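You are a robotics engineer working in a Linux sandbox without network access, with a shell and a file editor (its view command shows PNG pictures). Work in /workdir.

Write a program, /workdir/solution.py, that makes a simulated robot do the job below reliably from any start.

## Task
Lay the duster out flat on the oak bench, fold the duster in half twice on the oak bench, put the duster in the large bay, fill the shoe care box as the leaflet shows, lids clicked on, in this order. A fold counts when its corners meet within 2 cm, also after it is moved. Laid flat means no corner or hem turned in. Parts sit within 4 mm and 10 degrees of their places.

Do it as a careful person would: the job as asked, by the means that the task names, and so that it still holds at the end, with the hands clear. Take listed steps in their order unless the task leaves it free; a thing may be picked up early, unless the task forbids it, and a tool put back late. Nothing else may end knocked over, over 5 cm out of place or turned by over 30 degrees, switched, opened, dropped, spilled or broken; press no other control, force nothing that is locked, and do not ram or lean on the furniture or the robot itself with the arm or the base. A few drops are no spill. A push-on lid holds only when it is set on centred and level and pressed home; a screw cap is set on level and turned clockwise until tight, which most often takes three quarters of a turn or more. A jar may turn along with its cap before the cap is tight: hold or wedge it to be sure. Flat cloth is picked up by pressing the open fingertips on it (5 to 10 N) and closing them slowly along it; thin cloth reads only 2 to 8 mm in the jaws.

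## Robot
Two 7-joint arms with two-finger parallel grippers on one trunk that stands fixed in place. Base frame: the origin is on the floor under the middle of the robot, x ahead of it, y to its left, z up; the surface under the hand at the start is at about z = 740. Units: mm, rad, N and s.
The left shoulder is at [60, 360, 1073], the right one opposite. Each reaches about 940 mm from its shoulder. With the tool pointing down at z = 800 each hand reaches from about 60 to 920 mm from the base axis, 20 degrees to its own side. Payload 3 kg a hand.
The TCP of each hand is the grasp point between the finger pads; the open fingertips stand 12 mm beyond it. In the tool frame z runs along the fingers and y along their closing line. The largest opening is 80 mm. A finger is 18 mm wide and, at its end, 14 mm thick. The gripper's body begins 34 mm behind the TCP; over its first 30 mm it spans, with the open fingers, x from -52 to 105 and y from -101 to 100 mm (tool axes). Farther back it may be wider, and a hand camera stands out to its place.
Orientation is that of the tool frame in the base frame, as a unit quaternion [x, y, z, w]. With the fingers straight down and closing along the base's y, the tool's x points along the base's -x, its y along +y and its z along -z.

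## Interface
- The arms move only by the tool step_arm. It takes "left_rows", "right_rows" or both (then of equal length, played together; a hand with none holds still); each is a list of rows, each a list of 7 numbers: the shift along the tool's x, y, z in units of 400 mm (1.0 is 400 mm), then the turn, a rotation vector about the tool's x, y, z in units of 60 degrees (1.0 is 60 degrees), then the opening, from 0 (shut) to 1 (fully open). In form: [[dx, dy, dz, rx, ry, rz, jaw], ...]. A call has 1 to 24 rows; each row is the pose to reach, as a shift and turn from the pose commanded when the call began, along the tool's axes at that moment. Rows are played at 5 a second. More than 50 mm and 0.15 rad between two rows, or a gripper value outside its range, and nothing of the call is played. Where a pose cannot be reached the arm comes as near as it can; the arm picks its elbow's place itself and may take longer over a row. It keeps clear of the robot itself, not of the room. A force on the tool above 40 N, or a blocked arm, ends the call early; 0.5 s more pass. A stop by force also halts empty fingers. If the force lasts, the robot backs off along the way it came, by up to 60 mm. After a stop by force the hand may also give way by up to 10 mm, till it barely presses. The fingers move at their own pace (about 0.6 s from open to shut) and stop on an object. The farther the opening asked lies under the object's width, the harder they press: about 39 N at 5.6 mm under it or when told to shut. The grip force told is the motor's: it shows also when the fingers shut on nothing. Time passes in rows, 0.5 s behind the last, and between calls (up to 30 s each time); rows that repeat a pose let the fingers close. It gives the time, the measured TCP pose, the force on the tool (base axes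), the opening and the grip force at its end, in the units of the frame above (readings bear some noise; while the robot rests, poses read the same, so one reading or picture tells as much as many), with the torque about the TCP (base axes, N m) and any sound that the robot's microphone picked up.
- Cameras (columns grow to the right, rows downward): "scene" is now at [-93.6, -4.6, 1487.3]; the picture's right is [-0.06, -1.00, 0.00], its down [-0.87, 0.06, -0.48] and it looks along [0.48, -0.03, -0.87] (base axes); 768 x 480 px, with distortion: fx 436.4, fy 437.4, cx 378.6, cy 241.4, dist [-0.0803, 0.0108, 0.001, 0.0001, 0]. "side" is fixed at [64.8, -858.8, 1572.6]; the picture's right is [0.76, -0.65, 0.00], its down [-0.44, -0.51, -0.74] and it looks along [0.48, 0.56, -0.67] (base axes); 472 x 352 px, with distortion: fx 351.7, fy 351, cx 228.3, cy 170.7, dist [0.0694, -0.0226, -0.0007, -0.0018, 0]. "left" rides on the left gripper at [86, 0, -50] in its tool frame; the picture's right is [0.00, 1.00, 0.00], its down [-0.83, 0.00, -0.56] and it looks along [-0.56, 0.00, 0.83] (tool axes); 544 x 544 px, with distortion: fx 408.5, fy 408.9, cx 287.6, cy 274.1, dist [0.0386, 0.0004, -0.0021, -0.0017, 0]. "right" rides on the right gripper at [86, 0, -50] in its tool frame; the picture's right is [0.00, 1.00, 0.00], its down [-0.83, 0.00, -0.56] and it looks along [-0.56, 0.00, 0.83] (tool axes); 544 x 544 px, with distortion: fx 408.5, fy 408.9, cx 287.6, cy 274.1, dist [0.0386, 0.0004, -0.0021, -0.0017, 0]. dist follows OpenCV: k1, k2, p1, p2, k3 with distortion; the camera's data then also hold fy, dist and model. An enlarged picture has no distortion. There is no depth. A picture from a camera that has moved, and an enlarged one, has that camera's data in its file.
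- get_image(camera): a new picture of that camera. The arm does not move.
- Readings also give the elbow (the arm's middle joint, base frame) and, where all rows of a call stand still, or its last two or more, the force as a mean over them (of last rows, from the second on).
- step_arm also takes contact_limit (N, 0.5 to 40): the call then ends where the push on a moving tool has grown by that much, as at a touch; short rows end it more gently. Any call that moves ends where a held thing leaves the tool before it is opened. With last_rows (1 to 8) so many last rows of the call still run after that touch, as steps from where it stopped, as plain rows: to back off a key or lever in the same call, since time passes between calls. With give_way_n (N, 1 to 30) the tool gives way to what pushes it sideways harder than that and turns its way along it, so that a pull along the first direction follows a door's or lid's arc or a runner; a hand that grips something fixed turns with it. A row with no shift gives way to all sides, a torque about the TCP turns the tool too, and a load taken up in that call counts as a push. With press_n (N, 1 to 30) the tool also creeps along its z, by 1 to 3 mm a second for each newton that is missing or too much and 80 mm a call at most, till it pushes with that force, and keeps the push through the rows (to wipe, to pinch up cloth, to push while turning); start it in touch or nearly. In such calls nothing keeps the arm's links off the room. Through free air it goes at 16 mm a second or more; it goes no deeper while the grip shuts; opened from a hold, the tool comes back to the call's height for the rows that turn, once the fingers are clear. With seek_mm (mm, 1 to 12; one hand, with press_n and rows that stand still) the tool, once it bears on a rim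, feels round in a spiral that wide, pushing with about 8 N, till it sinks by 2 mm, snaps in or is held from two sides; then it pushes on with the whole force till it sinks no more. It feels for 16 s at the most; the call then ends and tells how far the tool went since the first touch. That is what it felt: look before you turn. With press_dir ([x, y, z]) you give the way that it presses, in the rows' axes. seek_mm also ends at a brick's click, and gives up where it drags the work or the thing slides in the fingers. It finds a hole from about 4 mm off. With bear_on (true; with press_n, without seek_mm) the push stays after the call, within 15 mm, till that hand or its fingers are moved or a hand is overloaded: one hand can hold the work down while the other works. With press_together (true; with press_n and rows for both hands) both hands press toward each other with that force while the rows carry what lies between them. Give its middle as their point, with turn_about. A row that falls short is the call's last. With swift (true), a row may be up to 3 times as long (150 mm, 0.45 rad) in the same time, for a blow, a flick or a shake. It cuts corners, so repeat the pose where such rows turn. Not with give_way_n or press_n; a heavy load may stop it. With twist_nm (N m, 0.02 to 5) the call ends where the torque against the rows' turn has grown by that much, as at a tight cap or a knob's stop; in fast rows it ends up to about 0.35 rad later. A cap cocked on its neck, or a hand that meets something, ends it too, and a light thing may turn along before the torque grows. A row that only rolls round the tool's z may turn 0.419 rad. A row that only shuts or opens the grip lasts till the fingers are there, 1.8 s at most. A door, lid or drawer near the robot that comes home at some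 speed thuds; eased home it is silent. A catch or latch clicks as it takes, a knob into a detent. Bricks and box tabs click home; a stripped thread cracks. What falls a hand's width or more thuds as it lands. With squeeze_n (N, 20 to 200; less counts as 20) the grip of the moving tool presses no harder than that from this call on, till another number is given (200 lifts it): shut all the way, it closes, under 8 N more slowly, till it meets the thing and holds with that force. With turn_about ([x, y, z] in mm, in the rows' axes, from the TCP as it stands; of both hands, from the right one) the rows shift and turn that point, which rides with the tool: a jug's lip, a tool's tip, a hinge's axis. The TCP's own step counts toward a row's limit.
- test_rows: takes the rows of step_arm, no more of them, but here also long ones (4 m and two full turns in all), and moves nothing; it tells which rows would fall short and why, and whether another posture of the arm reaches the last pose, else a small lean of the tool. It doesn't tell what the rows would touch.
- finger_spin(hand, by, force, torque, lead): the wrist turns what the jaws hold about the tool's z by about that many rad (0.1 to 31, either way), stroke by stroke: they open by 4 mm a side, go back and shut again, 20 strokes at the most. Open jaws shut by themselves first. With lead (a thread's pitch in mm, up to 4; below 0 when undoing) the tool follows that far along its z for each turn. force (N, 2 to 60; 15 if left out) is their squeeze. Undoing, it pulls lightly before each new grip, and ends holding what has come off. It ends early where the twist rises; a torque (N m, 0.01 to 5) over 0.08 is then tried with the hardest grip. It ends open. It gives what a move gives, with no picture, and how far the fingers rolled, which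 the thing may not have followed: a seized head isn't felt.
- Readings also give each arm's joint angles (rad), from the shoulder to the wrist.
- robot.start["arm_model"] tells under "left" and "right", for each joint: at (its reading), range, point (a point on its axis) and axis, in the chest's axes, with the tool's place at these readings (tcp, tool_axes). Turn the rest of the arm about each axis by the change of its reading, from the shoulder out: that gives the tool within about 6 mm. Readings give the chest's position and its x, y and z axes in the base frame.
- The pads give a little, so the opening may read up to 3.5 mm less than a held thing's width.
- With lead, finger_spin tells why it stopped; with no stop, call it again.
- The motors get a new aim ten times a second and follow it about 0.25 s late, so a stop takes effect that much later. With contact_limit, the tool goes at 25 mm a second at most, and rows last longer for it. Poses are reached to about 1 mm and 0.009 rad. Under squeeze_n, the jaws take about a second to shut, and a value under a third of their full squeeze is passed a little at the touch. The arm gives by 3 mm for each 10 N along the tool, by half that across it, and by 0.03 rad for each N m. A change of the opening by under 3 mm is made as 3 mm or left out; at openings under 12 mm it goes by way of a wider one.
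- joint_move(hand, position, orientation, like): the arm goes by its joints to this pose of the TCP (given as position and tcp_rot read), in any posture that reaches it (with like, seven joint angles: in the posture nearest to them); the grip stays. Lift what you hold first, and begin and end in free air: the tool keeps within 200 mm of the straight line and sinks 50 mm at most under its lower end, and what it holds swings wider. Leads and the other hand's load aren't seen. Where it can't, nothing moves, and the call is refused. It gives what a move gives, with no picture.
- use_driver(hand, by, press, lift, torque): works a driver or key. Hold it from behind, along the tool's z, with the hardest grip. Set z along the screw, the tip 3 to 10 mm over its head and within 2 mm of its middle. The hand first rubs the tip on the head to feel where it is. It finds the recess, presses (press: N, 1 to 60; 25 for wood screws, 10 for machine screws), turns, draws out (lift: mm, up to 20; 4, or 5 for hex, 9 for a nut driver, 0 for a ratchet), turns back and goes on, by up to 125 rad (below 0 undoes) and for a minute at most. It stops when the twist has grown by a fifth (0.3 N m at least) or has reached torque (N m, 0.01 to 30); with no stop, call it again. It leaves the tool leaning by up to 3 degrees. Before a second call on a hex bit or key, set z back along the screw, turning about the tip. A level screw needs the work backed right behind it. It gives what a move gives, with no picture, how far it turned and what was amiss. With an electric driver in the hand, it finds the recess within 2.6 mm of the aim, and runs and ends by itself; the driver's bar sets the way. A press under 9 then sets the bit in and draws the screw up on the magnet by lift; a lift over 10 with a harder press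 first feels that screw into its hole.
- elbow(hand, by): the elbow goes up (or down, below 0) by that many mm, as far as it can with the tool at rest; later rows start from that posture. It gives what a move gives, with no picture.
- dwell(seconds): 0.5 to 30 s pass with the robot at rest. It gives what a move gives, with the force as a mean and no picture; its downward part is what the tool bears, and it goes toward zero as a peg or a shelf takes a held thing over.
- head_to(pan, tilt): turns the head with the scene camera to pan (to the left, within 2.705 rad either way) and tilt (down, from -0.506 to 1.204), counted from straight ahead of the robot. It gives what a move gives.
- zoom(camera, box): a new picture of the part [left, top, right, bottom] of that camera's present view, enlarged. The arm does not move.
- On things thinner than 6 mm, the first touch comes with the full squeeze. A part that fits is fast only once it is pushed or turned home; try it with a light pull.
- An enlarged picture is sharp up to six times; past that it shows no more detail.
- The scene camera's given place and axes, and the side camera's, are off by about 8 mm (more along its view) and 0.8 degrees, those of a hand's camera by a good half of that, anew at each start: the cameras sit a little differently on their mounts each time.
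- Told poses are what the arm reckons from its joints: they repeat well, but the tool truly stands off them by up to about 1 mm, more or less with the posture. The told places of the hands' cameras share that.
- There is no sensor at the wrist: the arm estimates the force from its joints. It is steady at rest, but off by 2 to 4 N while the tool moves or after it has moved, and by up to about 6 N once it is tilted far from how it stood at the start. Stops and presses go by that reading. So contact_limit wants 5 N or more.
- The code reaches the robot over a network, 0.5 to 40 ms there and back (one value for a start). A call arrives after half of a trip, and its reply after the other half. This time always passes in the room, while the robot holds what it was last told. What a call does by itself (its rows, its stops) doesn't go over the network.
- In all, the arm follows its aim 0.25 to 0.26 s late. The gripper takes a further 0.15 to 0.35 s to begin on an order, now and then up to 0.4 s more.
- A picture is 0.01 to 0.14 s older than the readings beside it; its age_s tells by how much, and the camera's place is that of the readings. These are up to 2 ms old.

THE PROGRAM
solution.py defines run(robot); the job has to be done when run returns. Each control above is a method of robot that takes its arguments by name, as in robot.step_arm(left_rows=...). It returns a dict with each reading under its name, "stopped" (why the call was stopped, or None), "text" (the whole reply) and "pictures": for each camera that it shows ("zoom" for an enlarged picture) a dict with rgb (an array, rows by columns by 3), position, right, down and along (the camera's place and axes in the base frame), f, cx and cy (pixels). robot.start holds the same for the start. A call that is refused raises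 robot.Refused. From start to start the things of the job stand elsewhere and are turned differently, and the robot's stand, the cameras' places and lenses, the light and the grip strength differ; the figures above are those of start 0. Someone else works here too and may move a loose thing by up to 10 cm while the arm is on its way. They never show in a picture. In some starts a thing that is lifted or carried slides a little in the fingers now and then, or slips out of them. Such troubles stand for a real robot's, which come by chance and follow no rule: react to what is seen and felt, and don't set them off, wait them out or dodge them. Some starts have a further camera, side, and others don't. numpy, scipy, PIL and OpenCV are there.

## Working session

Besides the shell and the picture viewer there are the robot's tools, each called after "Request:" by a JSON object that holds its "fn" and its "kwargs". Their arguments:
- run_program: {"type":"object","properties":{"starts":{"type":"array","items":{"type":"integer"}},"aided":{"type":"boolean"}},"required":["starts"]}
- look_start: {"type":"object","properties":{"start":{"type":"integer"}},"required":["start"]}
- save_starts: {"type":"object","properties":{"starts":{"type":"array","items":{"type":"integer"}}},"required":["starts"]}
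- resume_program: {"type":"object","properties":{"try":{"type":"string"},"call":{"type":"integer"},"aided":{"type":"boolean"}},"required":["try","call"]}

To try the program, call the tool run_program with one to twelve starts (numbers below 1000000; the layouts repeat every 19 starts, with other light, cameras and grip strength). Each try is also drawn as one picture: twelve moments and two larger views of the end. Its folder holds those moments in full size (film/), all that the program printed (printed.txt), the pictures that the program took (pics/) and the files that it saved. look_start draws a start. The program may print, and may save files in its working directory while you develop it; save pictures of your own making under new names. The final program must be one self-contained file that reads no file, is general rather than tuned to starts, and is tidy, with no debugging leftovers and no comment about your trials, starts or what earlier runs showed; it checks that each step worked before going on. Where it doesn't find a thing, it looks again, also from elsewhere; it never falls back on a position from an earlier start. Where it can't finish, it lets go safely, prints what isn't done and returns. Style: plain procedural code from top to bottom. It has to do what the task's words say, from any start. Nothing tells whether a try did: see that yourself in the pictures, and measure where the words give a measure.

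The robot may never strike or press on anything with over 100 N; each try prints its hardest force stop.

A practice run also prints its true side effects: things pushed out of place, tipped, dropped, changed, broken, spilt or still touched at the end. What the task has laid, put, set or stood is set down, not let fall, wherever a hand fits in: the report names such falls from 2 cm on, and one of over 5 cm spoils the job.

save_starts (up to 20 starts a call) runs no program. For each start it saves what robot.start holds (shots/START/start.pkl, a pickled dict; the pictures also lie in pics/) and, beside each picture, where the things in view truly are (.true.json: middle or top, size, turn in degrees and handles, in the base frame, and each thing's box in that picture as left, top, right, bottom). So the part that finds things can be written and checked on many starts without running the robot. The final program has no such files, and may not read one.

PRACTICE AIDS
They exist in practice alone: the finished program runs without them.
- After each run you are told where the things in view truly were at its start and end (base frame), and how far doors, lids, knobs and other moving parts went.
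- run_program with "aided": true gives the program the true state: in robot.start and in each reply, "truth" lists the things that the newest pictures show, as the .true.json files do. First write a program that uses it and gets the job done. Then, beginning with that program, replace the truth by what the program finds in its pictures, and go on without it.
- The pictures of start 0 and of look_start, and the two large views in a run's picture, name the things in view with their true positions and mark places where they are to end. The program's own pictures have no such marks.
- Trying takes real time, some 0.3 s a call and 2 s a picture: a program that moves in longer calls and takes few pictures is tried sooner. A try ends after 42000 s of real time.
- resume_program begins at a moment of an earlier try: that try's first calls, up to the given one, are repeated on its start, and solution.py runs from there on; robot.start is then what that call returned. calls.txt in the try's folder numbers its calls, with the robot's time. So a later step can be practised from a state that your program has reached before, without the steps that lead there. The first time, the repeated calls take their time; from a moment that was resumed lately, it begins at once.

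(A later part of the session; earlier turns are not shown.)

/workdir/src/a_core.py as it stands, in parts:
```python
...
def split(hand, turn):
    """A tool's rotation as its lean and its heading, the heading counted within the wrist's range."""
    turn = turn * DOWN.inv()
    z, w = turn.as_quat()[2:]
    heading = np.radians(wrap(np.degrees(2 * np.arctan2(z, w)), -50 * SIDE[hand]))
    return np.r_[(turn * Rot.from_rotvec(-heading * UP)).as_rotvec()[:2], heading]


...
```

Request:
{"fn": "run_program", "kwargs": {"starts": [1007,1008,1011,1012,1015,1017,1019,1020,1021,1023,1024,1025]}}

```text
start 1007: the program ran to its end; ended at 704 s after 477 calls; force stops 0; side effects: none; picture: runs/085_start1007/film.png
truly, at the start (base frame, mm): duster middle [439.0, -38.0, 758.0], its own corners [[504.0, -127.0, 757.0], [449.0, -74.0, 741.0], [364.0, -21.0, 741.0], [402.0, -136.0, 746.0]], 27% lying open; oak bench top [645.0, -62.0, 740.0], turned -90.0 degrees; large bay top [488.0, -406.0, 748.0], turned -96.0 degrees; shoe care box middle [550.0, -412.0, 758.0], turned -96.0 degrees; polish tin middle [471.0, 247.0, 755.0], turned -94.0 degrees; polish tin middle [482.0, 397.0, 755.0], turned -94.0 degrees; polish tin middle [476.0, 322.0, 755.0], turned -94.0 degrees; polish dauber middle [692.0, 326.0, 790.0], turned -94.0 degrees; polish dauber middle [697.0, 386.0, 790.0], turned -94.0 degrees; shining brush middle [631.0, 270.0, 763.0], turned -94.0 degrees; polish lid middle [561.0, 316.0, 750.0], turned -94.0 degrees; polish lid middle [555.0, 241.0, 750.0], turned -94.0 degrees; polish lid middle [567.0, 390.0, 750.0], turned -94.0 degrees; polish tray middle [576.0, 315.0, 756.0], turned -94.0 degrees; shoe care leaflet middle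 [775.0, -62.0, 873.0], turned -90.0 degrees
truly, at the end (base frame, mm): duster middle [491.0, -409.0, 752.0], its own corners [[426.0, -332.0, 751.0], [434.0, -332.0, 749.0], [430.0, -331.0, 753.0], [434.0, -331.0, 753.0]], 26% lying open; oak bench top [645.0, -62.0, 740.0], turned -90.0 degrees; large bay top [488.0, -406.0, 748.0], turned -96.0 degrees; shoe care box middle [551.0, -412.0, 758.0], turned -96.0 degrees; polish tin middle [630.0, -354.0, 758.0], turned -89.0 degrees; polish tin middle [622.0, -419.0, 758.0], turned -88.0 degrees; polish tin middle [617.0, -484.0, 758.0], turned -85.0 degrees; polish dauber middle [693.0, -343.0, 793.0], turned -84.0 degrees; polish dauber middle [676.0, -508.0, 793.0], turned -94.0 degrees; shining brush middle [685.0, -425.0, 766.0], turned -95.0 degrees; polish lid middle [630.0, -354.0, 767.0], turned -90.0 degrees; polish lid middle [622.0, -419.0, 767.0], turned -88.0 degrees; polish lid middle [617.0, -484.0, 767.0], turned -89.0 degrees; polish tray middle [576.0, 315.0, 756.0], turned -94.0 degrees; yellow t-shirt middle [742.0, 549.0, 772.0], its own corners (two of the hem, then the upper outer ends) [[821.0, 553.0, 741.0], [749.0, 545.0, 741.0], [693.0, 648.0, 741.0], [796.0, 472.0, 741.0]], the middle of its top edge [658.0, 572.0, 745.0], 20% lying open
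All done.

start 1008: the program ran to its end; ended at 716 s after 472 calls; force stops 0; side effects: none; picture: runs/085_start1008/film.png
truly, at the start (base frame, mm): duster middle [539.0, -138.0, 758.0], its own corners [[604.0, -227.0, 757.0], [549.0, -174.0, 741.0], [464.0, -121.0, 741.0], [502.0, -236.0, 746.0]], 27% lying open; oak bench top [745.0, -162.0, 740.0], turned -90.0 degrees; large bay top [546.0, -499.0, 748.0], turned -82.0 degrees; shoe care box middle [608.0, -490.0, 758.0], turned -82.0 degrees; polish tin middle [563.0, 116.0, 755.0], turned -91.0 degrees; polish tin middle [564.0, 266.0, 755.0], turned -91.0 degrees; polish tin middle [564.0, 191.0, 755.0], turned -91.0 degrees; polish dauber middle [779.0, 209.0, 790.0], turned -91.0 degrees; polish dauber middle [779.0, 269.0, 790.0], turned -91.0 degrees; shining brush middle [721.0, 149.0, 763.0], turned -91.0 degrees; polish lid middle [649.0, 190.0, 750.0], turned -91.0 degrees; polish lid middle [648.0, 115.0, 750.0], turned -91.0 degrees; polish lid middle [649.0, 265.0, 750.0], turned -91.0 degrees; polish tray middle [664.0, 190.0, 756.0], turned -91.0 degrees; shoe care leaflet middle [884.0, -172.0, 873.0], turned -92.0 degrees
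truly, at the end (base frame, mm): duster middle [550.0, -501.0, 752.0], its own corners [[474.0, -439.0, 750.0], [477.0, -439.0, 749.0], [473.0, -441.0, 754.0], [475.0, -438.0, 752.0]], 26% lying open; oak bench top [745.0, -162.0, 740.0], turned -90.0 degrees; large bay top [546.0, -499.0, 748.0], turned -82.0 degrees; shoe care box middle [608.0, -490.0, 758.0], turned -82.0 degrees; polish tin middle [671.0, -414.0, 758.0], turned -72.0 degrees; polish tin middle [678.0, -480.0, 758.0], turned -72.0 degrees; polish tin middle [689.0, -545.0, 758.0], turned -72.0 degrees; polish dauber middle [728.0, -388.0, 793.0], turned -90.0 degrees; polish dauber middle [752.0, -553.0, 793.0], turned -101.0 degrees; shining brush middle [741.0, -470.0, 766.0], turned -82.0 degrees; polish lid middle [671.0, -414.0, 767.0], turned -80.0 degrees; polish lid middle [678.0, -480.0, 767.0], turned -72.0 degrees; polish lid middle [689.0, -545.0, 767.0], turned -72.0 degrees; polish tray middle [664.0, 190.0, 756.0], turned -91.0 degrees
All done.

start 1011: the program ran to its end; ended at 813 s after 553 calls; force stops 0; side effects: none; picture: runs/085_start1011/film.png
truly, at the start (base frame, mm): duster middle [489.0, 12.0, 758.0], its own corners [[554.0, -77.0, 757.0], [499.0, -24.0, 741.0], [414.0, 29.0, 741.0], [452.0, -86.0, 746.0]], 27% lying open; oak bench top [695.0, -12.0, 740.0], turned -90.0 degrees; large bay top [536.0, -343.0, 748.0], turned -97.0 degrees; shoe care box middle [598.0, -350.0, 758.0], turned -97.0 degrees; polish tin middle [510.0, 244.0, 755.0], turned -90.0 degrees; polish tin middle [510.0, 394.0, 755.0], turned -90.0 degrees; polish tin middle [510.0, 319.0, 755.0], turned -90.0 degrees; polish dauber middle [725.0, 338.0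, 790.0], turned -90.0 degrees; polish dauber middle [725.0, 398.0, 790.0], turned -90.0 degrees; shining brush middle [668.0, 278.0, 763.0], turned -90.0 degrees; polish lid middle [595.0, 318.0, 750.0], turned -90.0 degrees; polish lid middle [595.0, 243.0, 750.0], turned -90.0 degrees; polish lid middle [595.0, 393.0, 750.0], turned -90.0 degrees; polish tray middle [610.0, 318.0, 756.0], turned -90.0 degrees; shoe care leaflet middle [825.0, -12.0, 873.0], turned -90.0 degrees
truly, at the end (base frame, mm): duster middle [542.0, -348.0, 752.0], its own corners [[483.0, -270.0, 752.0], [488.0, -270.0, 749.0], [481.0, -270.0, 754.0], [485.0, -270.0, 753.0]], 26% lying open; oak bench top [695.0, -12.0, 740.0], turned -90.0 degrees; large bay top [538.0, -345.0, 748.0], turned -96.0 degrees; shoe care box middle [600.0, -352.0, 758.0], turned -96.0 degrees; polish tin middle [680.0, -294.0, 758.0], turned -90.0 degrees; polish tin middle [671.0, -359.0, 758.0], turned -85.0 degrees; polish tin middle [666.0, -425.0, 758.0], turned -91.0 degrees; polish dauber middle [743.0, -284.0, 793.0], turned -79.0 degrees; polish dauber middle [724.0, -449.0, 793.0], turned 161.0 degrees; shining brush middle [732.0, -368.0, 766.0], turned -96.0 degrees; polish lid middle [680.0, -294.0, 767.0], turned -97.0 degrees; polish lid middle [671.0, -359.0, 767.0], turned -100.0 degrees; polish lid middle [666.0, -425.0, 767.0], turned -85.0 degrees; polish tray middle [610.0, 318.0, 756.0], turned -90.0 degrees
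All done.

start 1012: the program ran to its end; ended at 728 s after 495 calls; force stops 0; side effects: none; picture: runs/085_start1012/film.png
truly, at the start (base frame, mm): duster middle [489.0, 62.0, 758.0], its own corners [[554.0, -27.0, 757.0], [499.0, 26.0, 741.0], [414.0, 79.0, 741.0], [452.0, -36.0, 746.0]], 27% lying open; oak bench top [695.0, 38.0, 740.0], turned -90.0 degrees; large bay top [540.0, -303.0, 748.0], turned -97.0 degrees; shoe care box middle [602.0, -311.0, 758.0], turned -97.0 degrees; polish tin middle [507.0, 316.0, 755.0], turned -95.0 degrees; polish tin middle [520.0, 466.0, 755.0], turned -95.0 degrees; polish tin middle [513.0, 391.0, 755.0], turned -95.0 degrees; polish dauber middle [729.0, 392.0, 790.0], turned -95.0 degrees; polish dauber middle [734.0, 452.0, 790.0], turned -95.0 degrees; shining brush middle [667.0, 338.0, 763.0], turned -95.0 degrees; polish lid middle [598.0, 384.0, 750.0], turned -95.0 degrees; polish lid middle [591.0, 309.0, 750.0], turned -95.0 degrees; polish lid middle [605.0, 458.0, 750.0], turned -95.0 degrees; polish tray middle [613.0, 382.0, 756.0], turned -95.0 degrees; shoe care leaflet middle [825.0, 38.0, 873.0], turned -90.0 degrees
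truly, at the end (base frame, mm): duster middle [542.0, -306.0, 753.0], its own corners [[481.0, -227.0, 749.0], [512.0, -232.0, 749.0], [488.0, -225.0, 751.0], [491.0, -224.0, 751.0]], 26% lying open; oak bench top [695.0, 38.0, 740.0], turned -90.0 degrees; large bay top [541.0, -303.0, 748.0], turned -97.0 degrees; shoe care box middle [603.0, -311.0, 758.0], turned -97.0 degrees; polish tin middle [684.0, -254.0, 758.0], turned -84.0 degrees; polish tin middle [673.0, -319.0, 758.0], turned -79.0 degrees; polish tin middle [666.0, -387.0, 758.0], turned -92.0 degrees; polish dauber middle [746.0, -246.0, 793.0], turned -66.0 degrees; polish dauber middle [725.0, -411.0, 793.0], turned -95.0 degrees; shining brush middle [735.0, -329.0, 766.0], turned -99.0 degrees; polish lid middle [684.0, -254.0, 767.0], turned -92.0 degrees; polish lid middle [673.0, -319.0, 767.0], turned -93.0 degrees; polish lid middle [666.0, -387.0, 767.0], turned -92.0 degrees; polish tray middle [614.0, 378.0, 756.0], turned -96.0 degrees
All done.

start 1015: the program ran to its end; ended at 694 s after 477 calls; force stops 1, the hardest at 40 N; side effects: none; picture: runs/085_start1015/film.png
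truly, at the start (base frame, mm): duster middle [439.0, -38.0, 758.0], its own corners [[504.0, -127.0, 757.0], [449.0, -74.0, 741.0], [364.0, -21.0, 741.0], [402.0, -136.0, 746.0]], 27% lying open; oak bench top [645.0, -62.0, 740.0], turned -90.0 degrees; large bay top [444.0, -378.0, 748.0], turned -102.0 degrees; shoe care box middle [505.0, -391.0, 758.0], turned -102.0 degrees; polish tin middle [467.0, 229.0, 755.0], turned -94.0 degrees; polish tin middle [479.0, 378.0, 755.0], turned -94.0 degrees; polish tin middle [473.0, 303.0, 755.0], turned -94.0 degrees; polish dauber middle [689.0, 307.0, 790.0], turned -94.0 degrees; polish dauber middle [693.0, 367.0, 790.0], turned -94.0 degrees; shining brush middle [627.0, 252.0, 763.0], turned -94.0 degrees; polish lid middle [558.0, 297.0, 750.0], turned -94.0 degrees; polish lid middle [552.0, 222.0, 750.0], turned -94.0 degrees; polish lid middle [563.0, 372.0, 750.0], turned -94.0 degrees; polish tray middle [573.0, 296.0, 756.0], turned -94.0 degrees; shoe care leaflet middle [775.0, -62.0, 873.0], turned -90.0 degrees
truly, at the end (base frame, mm): duster middle [450.0, -377.0, 753.0], its own corners [[398.0, -292.0, 749.0], [408.0, -293.0, 749.0], [388.0, -303.0, 755.0], [399.0, -291.0, 751.0]], 26% lying open; oak bench top [645.0, -62.0, 740.0], turned -90.0 degrees; large bay top [444.0, -377.0, 748.0], turned -102.0 degrees; shoe care box middle [505.0, -390.0, 758.0], turned -102.0 degrees; polish tin middle [589.0, -340.0, 758.0], turned -97.0 degrees; polish tin middle [575.0, -404.0, 758.0], turned -95.0 degrees; polish tin middle [562.0, -469.0, 758.0], turned -95.0 degrees; polish dauber middle [653.0, -337.0, 793.0], turned -100.0 degrees; polish dauber middle [619.0, -499.0, 793.0], turned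 -94.0 degrees; shining brush middle [637.0, -418.0, 766.0], turned -102.0 degrees; polish lid middle [589.0, -340.0, 767.0], turned -98.0 degrees; polish lid middle [575.0, -404.0, 767.0], turned -99.0 degrees; polish lid middle [562.0, -469.0, 767.0], turned -96.0 degrees; polish tray middle [573.0, 296.0, 756.0], turned -94.0 degrees; yellow t-shirt middle [742.0, 549.0, 772.0], its own corners (two of the hem, then the upper outer ends) [[821.0, 553.0, 741.0], [749.0, 545.0, 741.0], [693.0, 647.0, 741.0], [797.0, 472.0, 741.0]], the middle of its top edge [658.0, 571.0, 745.0], 20% lying open
All done.

start 1017: the program ran to its end; ended at 548 s after 410 calls; force stops 1, the hardest at 40 N; side effects: none; picture: runs/085_start1017/film.png
truly, at the start (base frame, mm): duster middle [489.0, 62.0, 758.0], its own corners [[554.0, -27.0, 757.0], [499.0, 26.0, 741.0], [414.0, 79.0, 741.0], [452.0, -36.0, 746.0]], 27% lying open; oak bench top [695.0, 38.0, 740.0], turned -90.0 degrees; large bay top [557.0, -281.0, 748.0], turned -112.0 degrees; shoe care box middle [615.0, -305.0, 758.0], turned -112.0 degrees; polish tin middle [540.0, 320.0, 755.0], turned -92.0 degrees; polish tin middle [545.0, 470.0, 755.0], turned -92.0 degrees; polish tin middle [542.0, 395.0, 755.0], turned -92.0 degrees; polish dauber middle [758.0, 407.0, 790.0], turned -92.0 degrees; polish dauber middle [760.0, 467.0, 790.0], turned -92.0 degrees; shining brush middle [699.0, 349.0, 763.0], turned -92.0 degrees; polish lid middle [627.0, 392.0, 750.0], turned -92.0 degrees; polish lid middle [624.0, 317.0, 750.0], turned -92.0 degrees; polish lid middle [630.0, 467.0, 750.0], turned -92.0 degrees; polish tray middle [642.0, 391.0, 756.0], turned -92.0 degrees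; shoe care leaflet middle [825.0, 38.0, 873.0], turned -90.0 degrees
truly, at the end (base frame, mm): duster middle [558.0, -287.0, 752.0], its own corners [[521.0, -196.0, 751.0], [524.0, -199.0, 749.0], [517.0, -198.0, 752.0], [521.0, -195.0, 752.0]], 27% lying open; oak bench top [695.0, 38.0, 740.0], turned -90.0 degrees; large bay top [557.0, -281.0, 748.0], turned -112.0 degrees; shoe care box middle [615.0, -305.0, 758.0], turned -112.0 degrees; polish tin middle [706.0, -272.0, 759.0], turned -103.0 degrees; polish tin middle [682.0, -333.0, 759.0], turned -88.0 degrees; polish tin middle [596.0, -162.0, 765.0], turned -96.0 degrees; polish dauber middle [758.0, 407.0, 790.0], turned -92.0 degrees; polish dauber middle [760.0, 467.0, 790.0], turned -92.0 degrees; shining brush middle [699.0, 349.0, 763.0], turned -92.0 degrees; polish lid middle [627.0, 392.0, 750.0], turned -92.0 degrees; polish lid middle [624.0, 317.0, 750.0], turned -92.0 degrees; polish lid middle [630.0, 467.0, 750.0], turned -92.0 degrees; polish tray middle [642.0, 391.0, 756.0], turned -92.0 degrees
Stopped: the cream tin does not go into its place
Not done: the cream tin, the black lid, the brown lid, the cream lid, the brown brush, the cream dauber, the black dauber

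start 1019: the program ran to its end; ended at 739 s after 497 calls; force stops 3, the hardest at 40 N; side effects: none; picture: runs/085_start1019/film.png
truly, at the start (base frame, mm): duster middle [439.0, -138.0, 758.0], its own corners [[504.0, -227.0, 757.0], [449.0, -174.0, 741.0], [364.0, -121.0, 741.0], [402.0, -236.0, 746.0]], 27% lying open; oak bench top [645.0, -162.0, 740.0], turned -90.0 degrees; large bay top [458.0, -450.0, 748.0], turned -115.0 degrees; shoe care box middle [515.0, -475.0, 758.0], turned -115.0 degrees; polish tin middle [458.0, 122.0, 755.0], turned -94.0 degrees; polish tin middle [469.0, 272.0, 755.0], turned -94.0 degrees; polish tin middle [464.0, 197.0, 755.0], turned -94.0 degrees; polish dauber middle [680.0, 201.0, 790.0], turned -94.0 degrees; polish dauber middle [684.0, 261.0, 790.0], turned -94.0 degrees; shining brush middle [618.0, 145.0, 763.0], turned -94.0 degrees; polish lid middle [549.0, 190.0, 750.0], turned -94.0 degrees; polish lid middle [543.0, 116.0, 750.0], turned -94.0 degrees; polish lid middle [554.0, 265.0, 750.0], turned -94.0 degrees; polish tray middle [563.0, 189.0, 756.0], turned -94.0 degrees; shoe care leaflet middle [788.0, -174.0, 873.0], turned -92.0 degrees
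truly, at the end (base frame, mm): duster middle [460.0, -452.0, 752.0], its own corners [[426.0, -360.0, 751.0], [430.0, -360.0, 749.0], [429.0, -359.0, 753.0], [434.0, -360.0, 753.0]], 27% lying open; oak bench top [645.0, -162.0, 740.0], turned -90.0 degrees; large bay top [458.0, -449.0, 748.0], turned -115.0 degrees; shoe care box middle [514.0, -475.0, 758.0], turned -115.0 degrees; polish tin middle [608.0, -446.0, 758.0], turned -109.0 degrees; polish tin middle [580.0, -505.0, 758.0], turned -111.0 degrees; polish tin middle [552.0, -564.0, 758.0], turned -113.0 degrees; polish dauber middle [670.0, -456.0, 793.0], turned -91.0 degrees; polish dauber middle [602.0, -606.0, 793.0], turned -94.0 degrees; shining brush middle [637.0, -531.0, 766.0], turned -115.0 degrees; polish lid middle [608.0, -446.0, 767.0], turned -109.0 degrees; polish lid middle [580.0, -505.0, 767.0], turned -112.0 degrees; polish lid middle [552.0, -564.0, 767.0], turned -113.0 degrees; yellow t-shirt middle [742.0, 449.0, 772.0], its own corners (two of the hem, then the upper outer ends) [[821.0, 453.0, 741.0], [749.0, 445.0, 741.0], [693.0, 548.0, 741.0], [797.0, 372.0, 741.0]], the middle of its top edge [658.0, 472.0, 745.0], 20% lying open; polish tray middle [563.0, 189.0, 756.0], turned -94.0 degrees; shoe care leaflet middle [788.0, -174.0, 873.0], turned -92.0 degrees
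All done.

start 1020: the program ran to its end; ended at 699 s after 469 calls; force stops 0; side effects: none; picture: runs/085_start1020/film.png
truly, at the start (base frame, mm): duster middle [489.0, -38.0, 758.0], its own corners [[554.0, -127.0, 757.0], [499.0, -74.0, 741.0], [414.0, -21.0, 741.0], [452.0, -136.0, 746.0]], 27% lying open; oak bench top [695.0, -62.0, 740.0], turned -90.0 degrees; large bay top [545.0, -414.0, 748.0], turned -86.0 degrees; shoe care box middle [608.0, -409.0, 758.0], turned -86.0 degrees; polish tin middle [508.0, 211.0, 755.0], turned -93.0 degrees; polish tin middle [515.0, 361.0, 755.0], turned -93.0 degrees; polish tin middle [511.0, 286.0, 755.0], turned -93.0 degrees; polish dauber middle [727.0, 296.0, 790.0], turned -93.0 degrees; polish dauber middle [730.0, 356.0, 790.0], turned -93.0 degrees; shining brush middle [667.0, 239.0, 763.0], turned -93.0 degrees; polish lid middle [596.0, 282.0, 750.0], turned -93.0 degrees; polish lid middle [593.0, 207.0, 750.0], turned -93.0 degrees; polish lid middle [599.0, 357.0, 750.0], turned -93.0 degrees; polish tray middle [611.0, 281.0, 756.0], turned -93.0 degrees; shoe care leaflet middle [825.0, -62.0, 873.0], turned -90.0 degrees
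truly, at the end (base frame, mm): duster middle [550.0, -414.0, 752.0], its own corners [[479.0, -345.0, 751.0], [480.0, -347.0, 749.0], [478.0, -346.0, 755.0], [481.0, -346.0, 753.0]], 26% lying open; oak bench top [695.0, -62.0, 740.0], turned -90.0 degrees; large bay top [546.0, -414.0, 748.0], turned -86.0 degrees; shoe care box middle [608.0, -409.0, 758.0], turned -86.0 degrees; polish tin middle [676.0, -338.0, 758.0], turned -79.0 degrees; polish tin middle [681.0, -403.0, 758.0], turned -78.0 degrees; polish tin middle [685.0, -469.0, 758.0], turned -78.0 degrees; polish dauber middle [735.0, -316.0, 793.0], turned -92.0 degrees; polish dauber middle [748.0, -482.0, 793.0], turned -92.0 degrees; shining brush middle [743.0, -399.0, 766.0], turned -86.0 degrees; polish lid middle [676.0, -338.0, 767.0], turned -60.0 degrees; polish lid middle [681.0, -403.0, 767.0], turned -78.0 degrees; polish lid middle [685.0, -469.0, 767.0], turned -79.0 degrees; polish tray middle [611.0, 281.0, 756.0], turned -93.0 degrees; yellow t-shirt middle [792.0, 549.0, 772.0], its own corners (two of the hem, then the upper outer ends) [[871.0, 553.0, 741.0], [799.0, 545.0, 741.0], [743.0, 648.0, 741.0], [846.0, 472.0, 741.0]], the middle of its top edge [708.0, 572.0, 745.0], 20% lying open
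All done.

start 1021: the program ran to its end; ended at 725 s after 473 calls; force stops 0; side effects: none; picture: runs/085_start1021/film.png
truly, at the start (base frame, mm): duster middle [439.0, -38.0, 758.0], its own corners [[504.0, -127.0, 757.0], [449.0, -74.0, 741.0], [364.0, -21.0, 741.0], [402.0, -136.0, 746.0]], 27% lying open; oak bench top [645.0, -62.0, 740.0], turned -90.0 degrees; large bay top [498.0, -388.0, 748.0], turned -91.0 degrees; shoe care box middle [560.0, -389.0, 758.0], turned -91.0 degrees; polish tin middle [480.0, 231.0, 755.0], turned -94.0 degrees; polish tin middle [490.0, 381.0, 755.0], turned -94.0 degrees; polish tin middle [485.0, 306.0, 755.0], turned -94.0 degrees; polish dauber middle [701.0, 311.0, 790.0], turned -94.0 degrees; polish dauber middle [705.0, 371.0, 790.0], turned -94.0 degrees; shining brush middle [640.0, 255.0, 763.0], turned -94.0 degrees; polish lid middle [570.0, 300.0, 750.0], turned -94.0 degrees; polish lid middle [565.0, 225.0, 750.0], turned -94.0 degrees; polish lid middle [575.0, 375.0, 750.0], turned -94.0 degrees; polish tray middle [585.0, 299.0, 756.0], turned -94.0 degrees; shoe care leaflet middle [775.0, -62.0, 873.0], turned -90.0 degrees
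truly, at the end (base frame, mm): duster middle [501.0, -390.0, 752.0], its own corners [[431.0, -318.0, 750.0], [437.0, -318.0, 749.0], [437.0, -317.0, 752.0], [442.0, -315.0, 752.0]], 26% lying open; oak bench top [645.0, -62.0, 740.0], turned -90.0 degrees; large bay top [500.0, -390.0, 748.0], turned -91.0 degrees; shoe care box middle [562.0, -390.0, 758.0], turned -91.0 degrees; polish tin middle [636.0, -324.0, 758.0], turned -65.0 degrees; polish tin middle [635.0, -390.0, 758.0], turned -87.0 degrees; polish tin middle [635.0, -456.0, 758.0], turned -84.0 degrees; polish dauber middle [697.0, -308.0, 793.0], turned -94.0 degrees; polish dauber middle [695.0, -475.0, 793.0], turned -90.0 degrees; shining brush middle [698.0, -391.0, 766.0], turned -91.0 degrees; polish lid middle [636.0, -324.0, 767.0], turned -86.0 degrees; polish lid middle [635.0, -390.0, 767.0], turned -90.0 degrees; polish lid middle [635.0, -456.0, 767.0], turned -84.0 degrees; polish tray middle [585.0, 299.0, 756.0], turned -94.0 degrees; yellow t-shirt middle [742.0, 549.0, 772.0], its own corners (two of the hem, then the upper outer ends) [[821.0, 553.0, 741.0], [749.0, 545.0, 741.0], [693.0, 648.0, 741.0], [796.0, 472.0, 741.0]], the middle of its top edge [658.0, 572.0, 745.0], 20% lying open
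All done.

start 1023: the program ran to its end; ended at 718 s after 502 calls; force stops 0; side effects: none; picture: runs/085_start1023/film.png
truly, at the start (base frame, mm): duster middle [439.0, -38.0, 758.0], its own corners [[504.0, -127.0, 757.0], [449.0, -74.0, 741.0], [364.0, -21.0, 741.0], [402.0, -136.0, 746.0]], 27% lying open; oak bench top [645.0, -62.0, 740.0], turned -90.0 degrees; large bay top [457.0, -363.0, 748.0], turned -97.0 degrees; shoe care box middle [519.0, -371.0, 758.0], turned -97.0 degrees; polish tin middle [469.0, 218.0, 755.0], turned -94.0 degrees; polish tin middle [480.0, 368.0, 755.0], turned -94.0 degrees; polish tin middle [474.0, 293.0, 755.0], turned -94.0 degrees; polish dauber middle [690.0, 297.0, 790.0], turned -94.0 degrees; polish dauber middle [695.0, 357.0, 790.0], turned -94.0 degrees; shining brush middle [629.0, 241.0, 763.0], turned -94.0 degrees; polish lid middle [559.0, 287.0, 750.0], turned -94.0 degrees; polish lid middle [554.0, 212.0, 750.0], turned -94.0 degrees; polish lid middle [565.0, 361.0, 750.0], turned -94.0 degrees; polish tray middle [574.0, 285.0, 756.0], turned -94.0 degrees; shoe care leaflet middle [775.0, -62.0, 873.0], turned -90.0 degrees
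truly, at the end (base frame, mm): duster middle [460.0, -367.0, 752.0], its own corners [[402.0, -288.0, 751.0], [407.0, -286.0, 749.0], [407.0, -286.0, 753.0], [410.0, -284.0, 753.0]], 26% lying open; oak bench top [645.0, -62.0, 740.0], turned -90.0 degrees; large bay top [458.0, -363.0, 748.0], turned -97.0 degrees; shoe care box middle [520.0, -371.0, 758.0], turned -97.0 degrees; polish tin middle [600.0, -316.0, 758.0], turned -94.0 degrees; polish tin middle [591.0, -380.0, 758.0], turned -92.0 degrees; polish tin middle [583.0, -446.0, 758.0], turned -128.0 degrees; polish dauber middle [663.0, -307.0, 793.0], turned -95.0 degrees; polish dauber middle [642.0, -471.0, 793.0], turned -94.0 degrees; shining brush middle [652.0, -389.0, 766.0], turned -98.0 degrees; polish lid middle [600.0, -316.0, 767.0], turned -96.0 degrees; polish lid middle [591.0, -380.0, 767.0], turned -91.0 degrees; polish lid middle [583.0, -446.0, 767.0], turned -95.0 degrees; polish tray middle [574.0, 285.0, 756.0], turned -94.0 degrees; yellow t-shirt middle [742.0, 549.0, 772.0], its own corners (two of the hem, then the upper outer ends) [[821.0, 553.0, 741.0], [749.0, 545.0, 741.0], [693.0, 648.0, 741.0], [796.0, 472.0, 741.0]], the middle of its top edge [658.0, 572.0, 745.0], 20% lying open
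All done.

start 1024: the program ran to its end; ended at 256 s after 151 calls; force stops 0; side effects: none; picture: runs/085_start1024/film.png
truly, at the start (base frame, mm): duster middle [489.0, 12.0, 758.0], its own corners [[554.0, -77.0, 757.0], [499.0, -24.0, 741.0], [414.0, 29.0, 741.0], [452.0, -86.0, 746.0]], 27% lying open; oak bench top [695.0, -12.0, 740.0], turned -90.0 degrees; large bay top [531.0, -337.0, 748.0], turned -99.0 degrees; shoe care box middle [593.0, -347.0, 758.0], turned -99.0 degrees; polish tin middle [540.0, 257.0, 755.0], turned -82.0 degrees; polish tin middle [518.0, 405.0, 755.0], turned -82.0 degrees; polish tin middle [529.0, 331.0, 755.0], turned -82.0 degrees; polish dauber middle [739.0, 382.0, 790.0], turned -82.0 degrees; polish dauber middle [730.0, 441.0, 790.0], turned -82.0 degrees; shining brush middle [691.0, 314.0, 763.0], turned -82.0 degrees; polish lid middle [613.0, 343.0, 750.0], turned -82.0 degrees; polish lid middle [624.0, 269.0, 750.0], turned -82.0 degrees; polish lid middle [602.0, 418.0, 750.0], turned -82.0 degrees; polish tray middle [628.0, 346.0, 756.0], turned -82.0 degrees; shoe care leaflet middle [825.0, -12.0, 873.0], turned -90.0 degrees
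truly, at the end (base frame, mm): duster middle [571.0, -117.0, 751.0], its own corners [[544.0, -88.0, 741.0], [534.0, -79.0, 744.0], [534.0, -42.0, 745.0], [535.0, -91.0, 741.0]], 24% lying open; oak bench top [695.0, -12.0, 740.0], turned -90.0 degrees; large bay top [531.0, -337.0, 748.0], turned -99.0 degrees; shoe care box middle [593.0, -347.0, 758.0], turned -99.0 degrees; polish tin middle [540.0, 257.0, 755.0], turned -82.0 degrees; polish tin middle [518.0, 405.0, 755.0], turned -82.0 degrees; polish tin middle [529.0, 331.0, 755.0], turned -82.0 degrees; polish dauber middle [739.0, 382.0, 790.0], turned -82.0 degrees; polish dauber middle [730.0, 441.0, 790.0], turned -82.0 degrees; shining brush middle [691.0, 314.0, 763.0], turned -82.0 degrees; polish lid middle [613.0, 343.0, 750.0], turned -82.0 degrees; polish lid middle [624.0, 269.0, 750.0], turned -82.0 degrees; polish lid middle [602.0, 418.0, 750.0], turned -82.0 degrees; polish tray middle [628.0, 346.0, 756.0], turned -82.0 degrees
Stopped: the duster does not lie folded in four
Not done: putting it in the bay, the black tin, the brown tin, the cream tin, the black lid, the brown lid, the cream lid, the brown brush, the cream dauber, the black dauber

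start 1025: the program ran to its end; ended at 437 s after 272 calls; force stops 1, the hardest at 40 N; side effects: none; picture: runs/085_start1025/film.png
truly, at the start (base frame, mm): duster middle [489.0, 62.0, 758.0], its own corners [[554.0, -27.0, 757.0], [499.0, 26.0, 741.0], [414.0, 79.0, 741.0], [452.0, -36.0, 746.0]], 27% lying open; oak bench top [695.0, 38.0, 740.0], turned -90.0 degrees; large bay top [502.0, -258.0, 748.0], turned -100.0 degrees; shoe care box middle [563.0, -269.0, 758.0], turned -100.0 degrees; polish tin middle [516.0, 358.0, 755.0], turned -99.0 degrees; polish tin middle [541.0, 506.0, 755.0], turned -99.0 degrees; polish tin middle [529.0, 432.0, 755.0], turned -99.0 degrees; polish dauber middle [744.0, 416.0, 790.0], turned -99.0 degrees; polish dauber middle [754.0, 475.0, 790.0], turned -99.0 degrees; shining brush middle [678.0, 366.0, 763.0], turned -99.0 degrees; polish lid middle [613.0, 418.0, 750.0], turned -99.0 degrees; polish lid middle [600.0, 344.0, 750.0], turned -99.0 degrees; polish lid middle [625.0, 492.0, 750.0], turned -99.0 degrees; shoe care leaflet middle [825.0, 38.0, 873.0], turned -90.0 degrees
truly, at the end (base frame, mm): duster middle [631.0, 57.0, 752.0], its own corners [[728.0, 89.0, 786.0], [526.0, -44.0, 761.0], [560.0, 232.0, 741.0], [648.0, -3.0, 765.0]], 46% lying open; oak bench top [695.0, 38.0, 740.0], turned -90.0 degrees; large bay top [502.0, -258.0, 748.0], turned -100.0 degrees; shoe care box middle [563.0, -269.0, 758.0], turned -100.0 degrees; polish tin middle [516.0, 358.0, 755.0], turned -99.0 degrees; polish tin middle [541.0, 506.0, 755.0], turned -99.0 degrees; polish tin middle [529.0, 432.0, 755.0], turned -99.0 degrees; polish dauber middle [744.0, 416.0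, 790.0], turned -99.0 degrees; polish dauber middle [754.0, 475.0, 790.0], turned -99.0 degrees; shining brush middle [678.0, 366.0, 763.0], turned -99.0 degrees; polish lid middle [613.0, 418.0, 750.0], turned -99.0 degrees; polish lid middle [600.0, 344.0, 750.0], turned -99.0 degrees; polish lid middle [625.0, 492.0, 750.0], turned -99.0 degrees; polish tray middle [627.0, 415.0, 756.0], turned -99.0 degrees
Trying again: the duster does not lie folded in four
Trying again: the right hand does not get where it should
Trying again: the right hand does not get where it should
Trying again: the right hand does not get where it should
Stopped: the duster does not lie flat
Not done: folding it, putting it in the bay, the black tin, the brown tin, the cream tin, the black lid, the brown lid, the cream lid, the brown brush, the cream dauber, the black dauber
```

```bash
cd /workdir; ls runs/085_start1024 runs/085_start1024/film; ls runs/085_start1024/pics | wc -l; ls runs/085_start1024/pics | tail -30 | tr '\n' ' '; tail -50 runs/085_start1024/calls.txt | cut -c1-200
```

```text
runs/085_start1024:
calls.txt
film
film.png
pics
printed.txt
solution.py

runs/085_start1024/film:
00_0s.png
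01_15s.png
02_37s.png
03_62s.png
04_81s.png
05_98s.png
06_114s.png
07_132s.png
08_161s.png
09_199s.png
10_233s.png
11_256s.png
96
098_zoom.json 098_zoom.png 099_zoom.json 099_zoom.png 108_scene.json 108_scene.png 109_zoom.json 109_zoom.png 110_zoom.json 110_zoom.png 141_scene.json 141_scene.png 142_zoom.json 142_zoom.png 143_zoom.json 143_zoom.png 145_right.json 145_right.png 158_scene.json 158_scene.png 159_zoom.json 159_zoom.png 160_zoom.json 160_zoom.png 169_scene.json 169_scene.png 170_zoom.json 170_zoom.png 171_zoom.json 171_zoom.png 102 153.8 s step_arm
103 155.2 s step_arm
104 161.1 s step_arm
105 162.0 s step_arm
106 162.8 s step_arm
107 167.3 s step_arm
108 172.2 s step_arm
109 174.0 s step_arm
110 175.4 s step_arm
111 181.1 s step_arm
112 182.3 s step_arm
113 185.6 s step_arm
114 188.3 s joint_move
115 194.7 s step_arm
116 197.8 s step_arm
117 199.2 s joint_move
118 199.2 s get_image
119 199.4 s zoom
120 199.6 s zoom
121 203.6 s step_arm
122 203.6 s get_image
123 204.6 s step_arm
124 206.3 s step_arm
125 210.2 s step_arm
126 215.9 s step_arm
127 216.8 s step_arm
128 218.2 s step_arm
129 223.5 s step_arm
130 226.3 s step_arm
131 228.6 s step_arm
132 232.5 s step_arm
133 232.6 s get_image
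134 232.7 s zoom
135 232.9 s zoom
136 236.9 s step_arm
137 238.8 s step_arm
138 240.4 s step_arm
139 245.1 s step_arm
140 246.1 s step_arm
141 248.6 s step_arm
142 250.4 s joint_move
143 250.4 s get_image
144 250.6 s zoom
145 250.8 s zoom
146 252.3 s step_arm
147 253.5 s step_arm
148 254.2 s step_arm
149 254.9 s step_arm
150 255.7 s step_arm
151 256.4 s step_arm
```

View /workdir/runs/085_start1024/film.png

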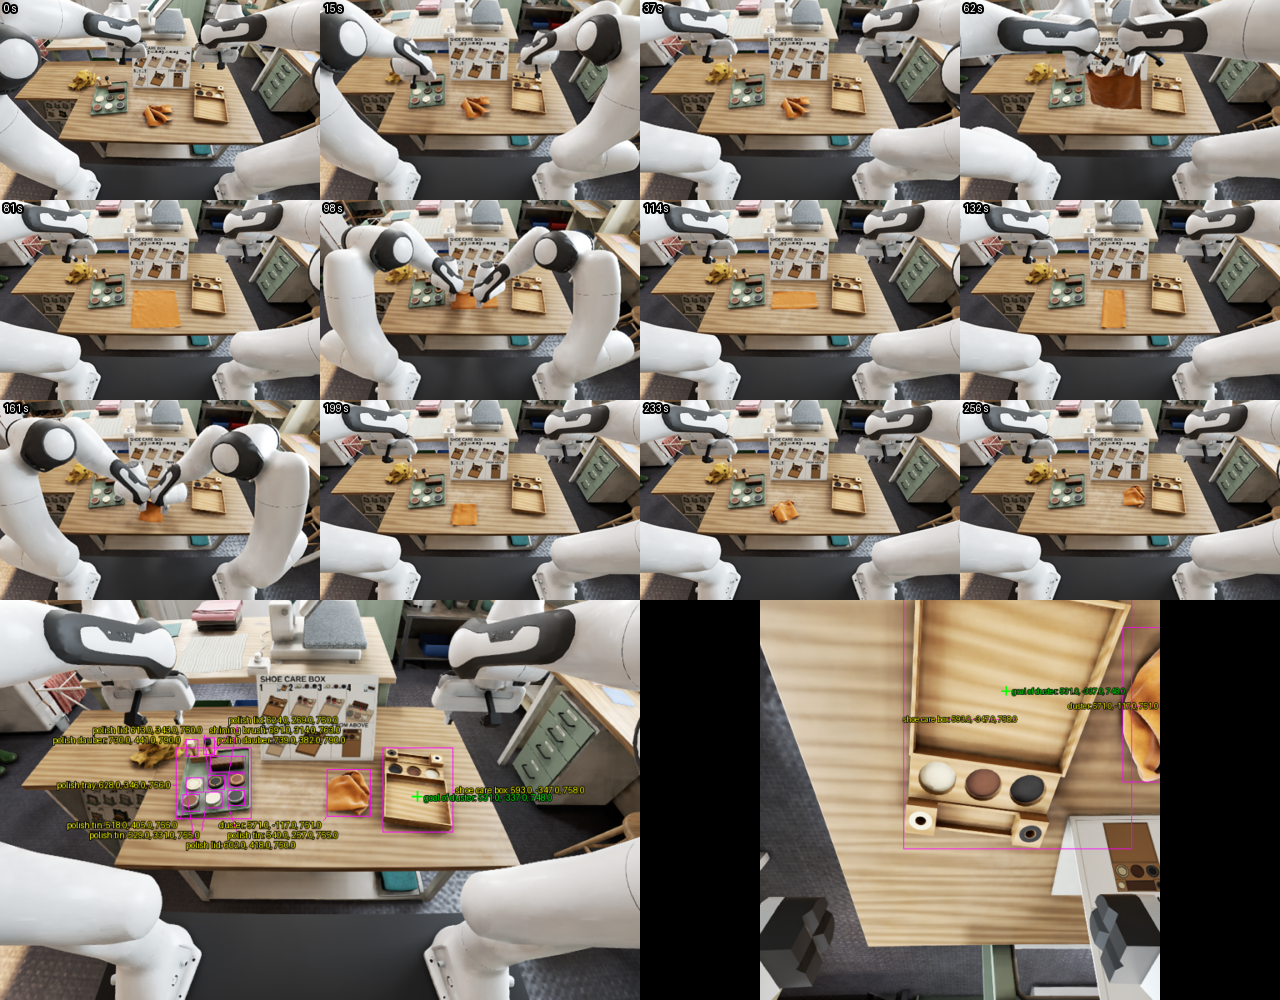

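```bash
cd /workdir && cat > tmp/up.py <<'E'
"""rectified views of an unaided run's pictures: up.py px cols RUN_start:name,name ..."""
import sys, json, glob, numpy as np, cv2
px, cols = int(sys.argv[1]), int(sys.argv[2]); tiles = []
for spec in sys.argv[3:]:
    run, names = spec.split(':'); r, s = run.split('_')
    for n in names.split(','):
        f = glob.glob('/workdir/runs/%s_start%s/pics/%03d_*.png' % (r, s, int(n)))[0]
        im = cv2.imread(f); h, w = im.shape[:2]
        if w > h: im = im[:, (w - h) // 2:(w + h) // 2]
        im = cv2.resize(im, (px, px), interpolation=cv2.INTER_AREA)
        cv2.putText(im, '%s %s' % (s, f.split('/')[-1][:-4]), (3, 14), 0, 0.5, (255, 0, 0), 2); tiles.append(im)
while len(tiles) % cols: tiles.append(np.zeros_like(tiles[0]))
cv2.imwrite('/workdir/tmp/m.png', np.vstack([np.hstack(tiles[i:i + cols]) for i in range(0, len(tiles), cols)]))
E
for s in 1012 1015 1024 1025; do echo $s; ls runs/085_start$s/pics/*.png | sed 's/.*\///;s/.png//;s/_zoom/z/;s/_scene/S/;s/_right/R/;s/_left/L/' | awk '$1+0>60 && $1+0<260' | tr '\n' ' '; echo; done; cat runs/085_start1024/pics/145_right.json | head -c 700
```

```text
1012
066S 067z 068z 070L 071R 079L 080R 098S 099z 100z 109S 110z 111z 119S 120z 121z 129S 130z 131z 140S 141z 142z 170S 171z 172z 174R 186S 187z 188z 197S 198z 199z 201R 208R 213z 214z 216z 218R 222L 224L 231S 232z 233z 234z 235z 238R 240R 244R 251R 255L 257L 
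1015
067S 068z 069z 071L 072R 081L 082R 100S 101z 102z 112S 113z 114z 142S 143z 144z 146R 160S 161z 162z 171S 172z 173z 175R 184R 188z 189z 191z 193R 198L 200L 210z 213R 215R 220R 226R 231L 233L 243z 247R 249R 253R 
1024
065S 066z 067z 069L 070R 078L 079R 097S 098z 099z 108S 109z 110z 141S 142z 143z 145R 158S 159z 160z 169S 170z 171z 
1025
067S 068z 069z 071L 072R 080L 081R 099S 100z 101z 110S 111z 112z 143S 144z 145z 147R 160S 161z 162z 165z 169L 177z 181L 187z 198S 199z 200z 201z 204L 210z 214R 230S 231z 232z 233z 236L 242z 244z 254S 255z 256z 257z 
{"position": [505.6, -14.9, 911.3], "right": [-0.9996, 0.029, -0.0045], "down": [0.0215, 0.8278, 0.5607], "along": [0.0199, 0.5604, -0.828], "f": 408.5, "cx": 287.6, "cy": 274.1, "fy": 408.9, "dist": [0.0386, 0.0004, -0.0021, -0.0017, 0], "model": "radial", "age_s": 0.114}
```

```bash
cd /workdir && python3 tmp/up.py 320 5 085_1012:142,172,174,188,199 085_1015:114,144,146,162,173 085_1024:110,143,145,160,171 085_1025:112,145,147,162,165
```

```text
(no output)
```

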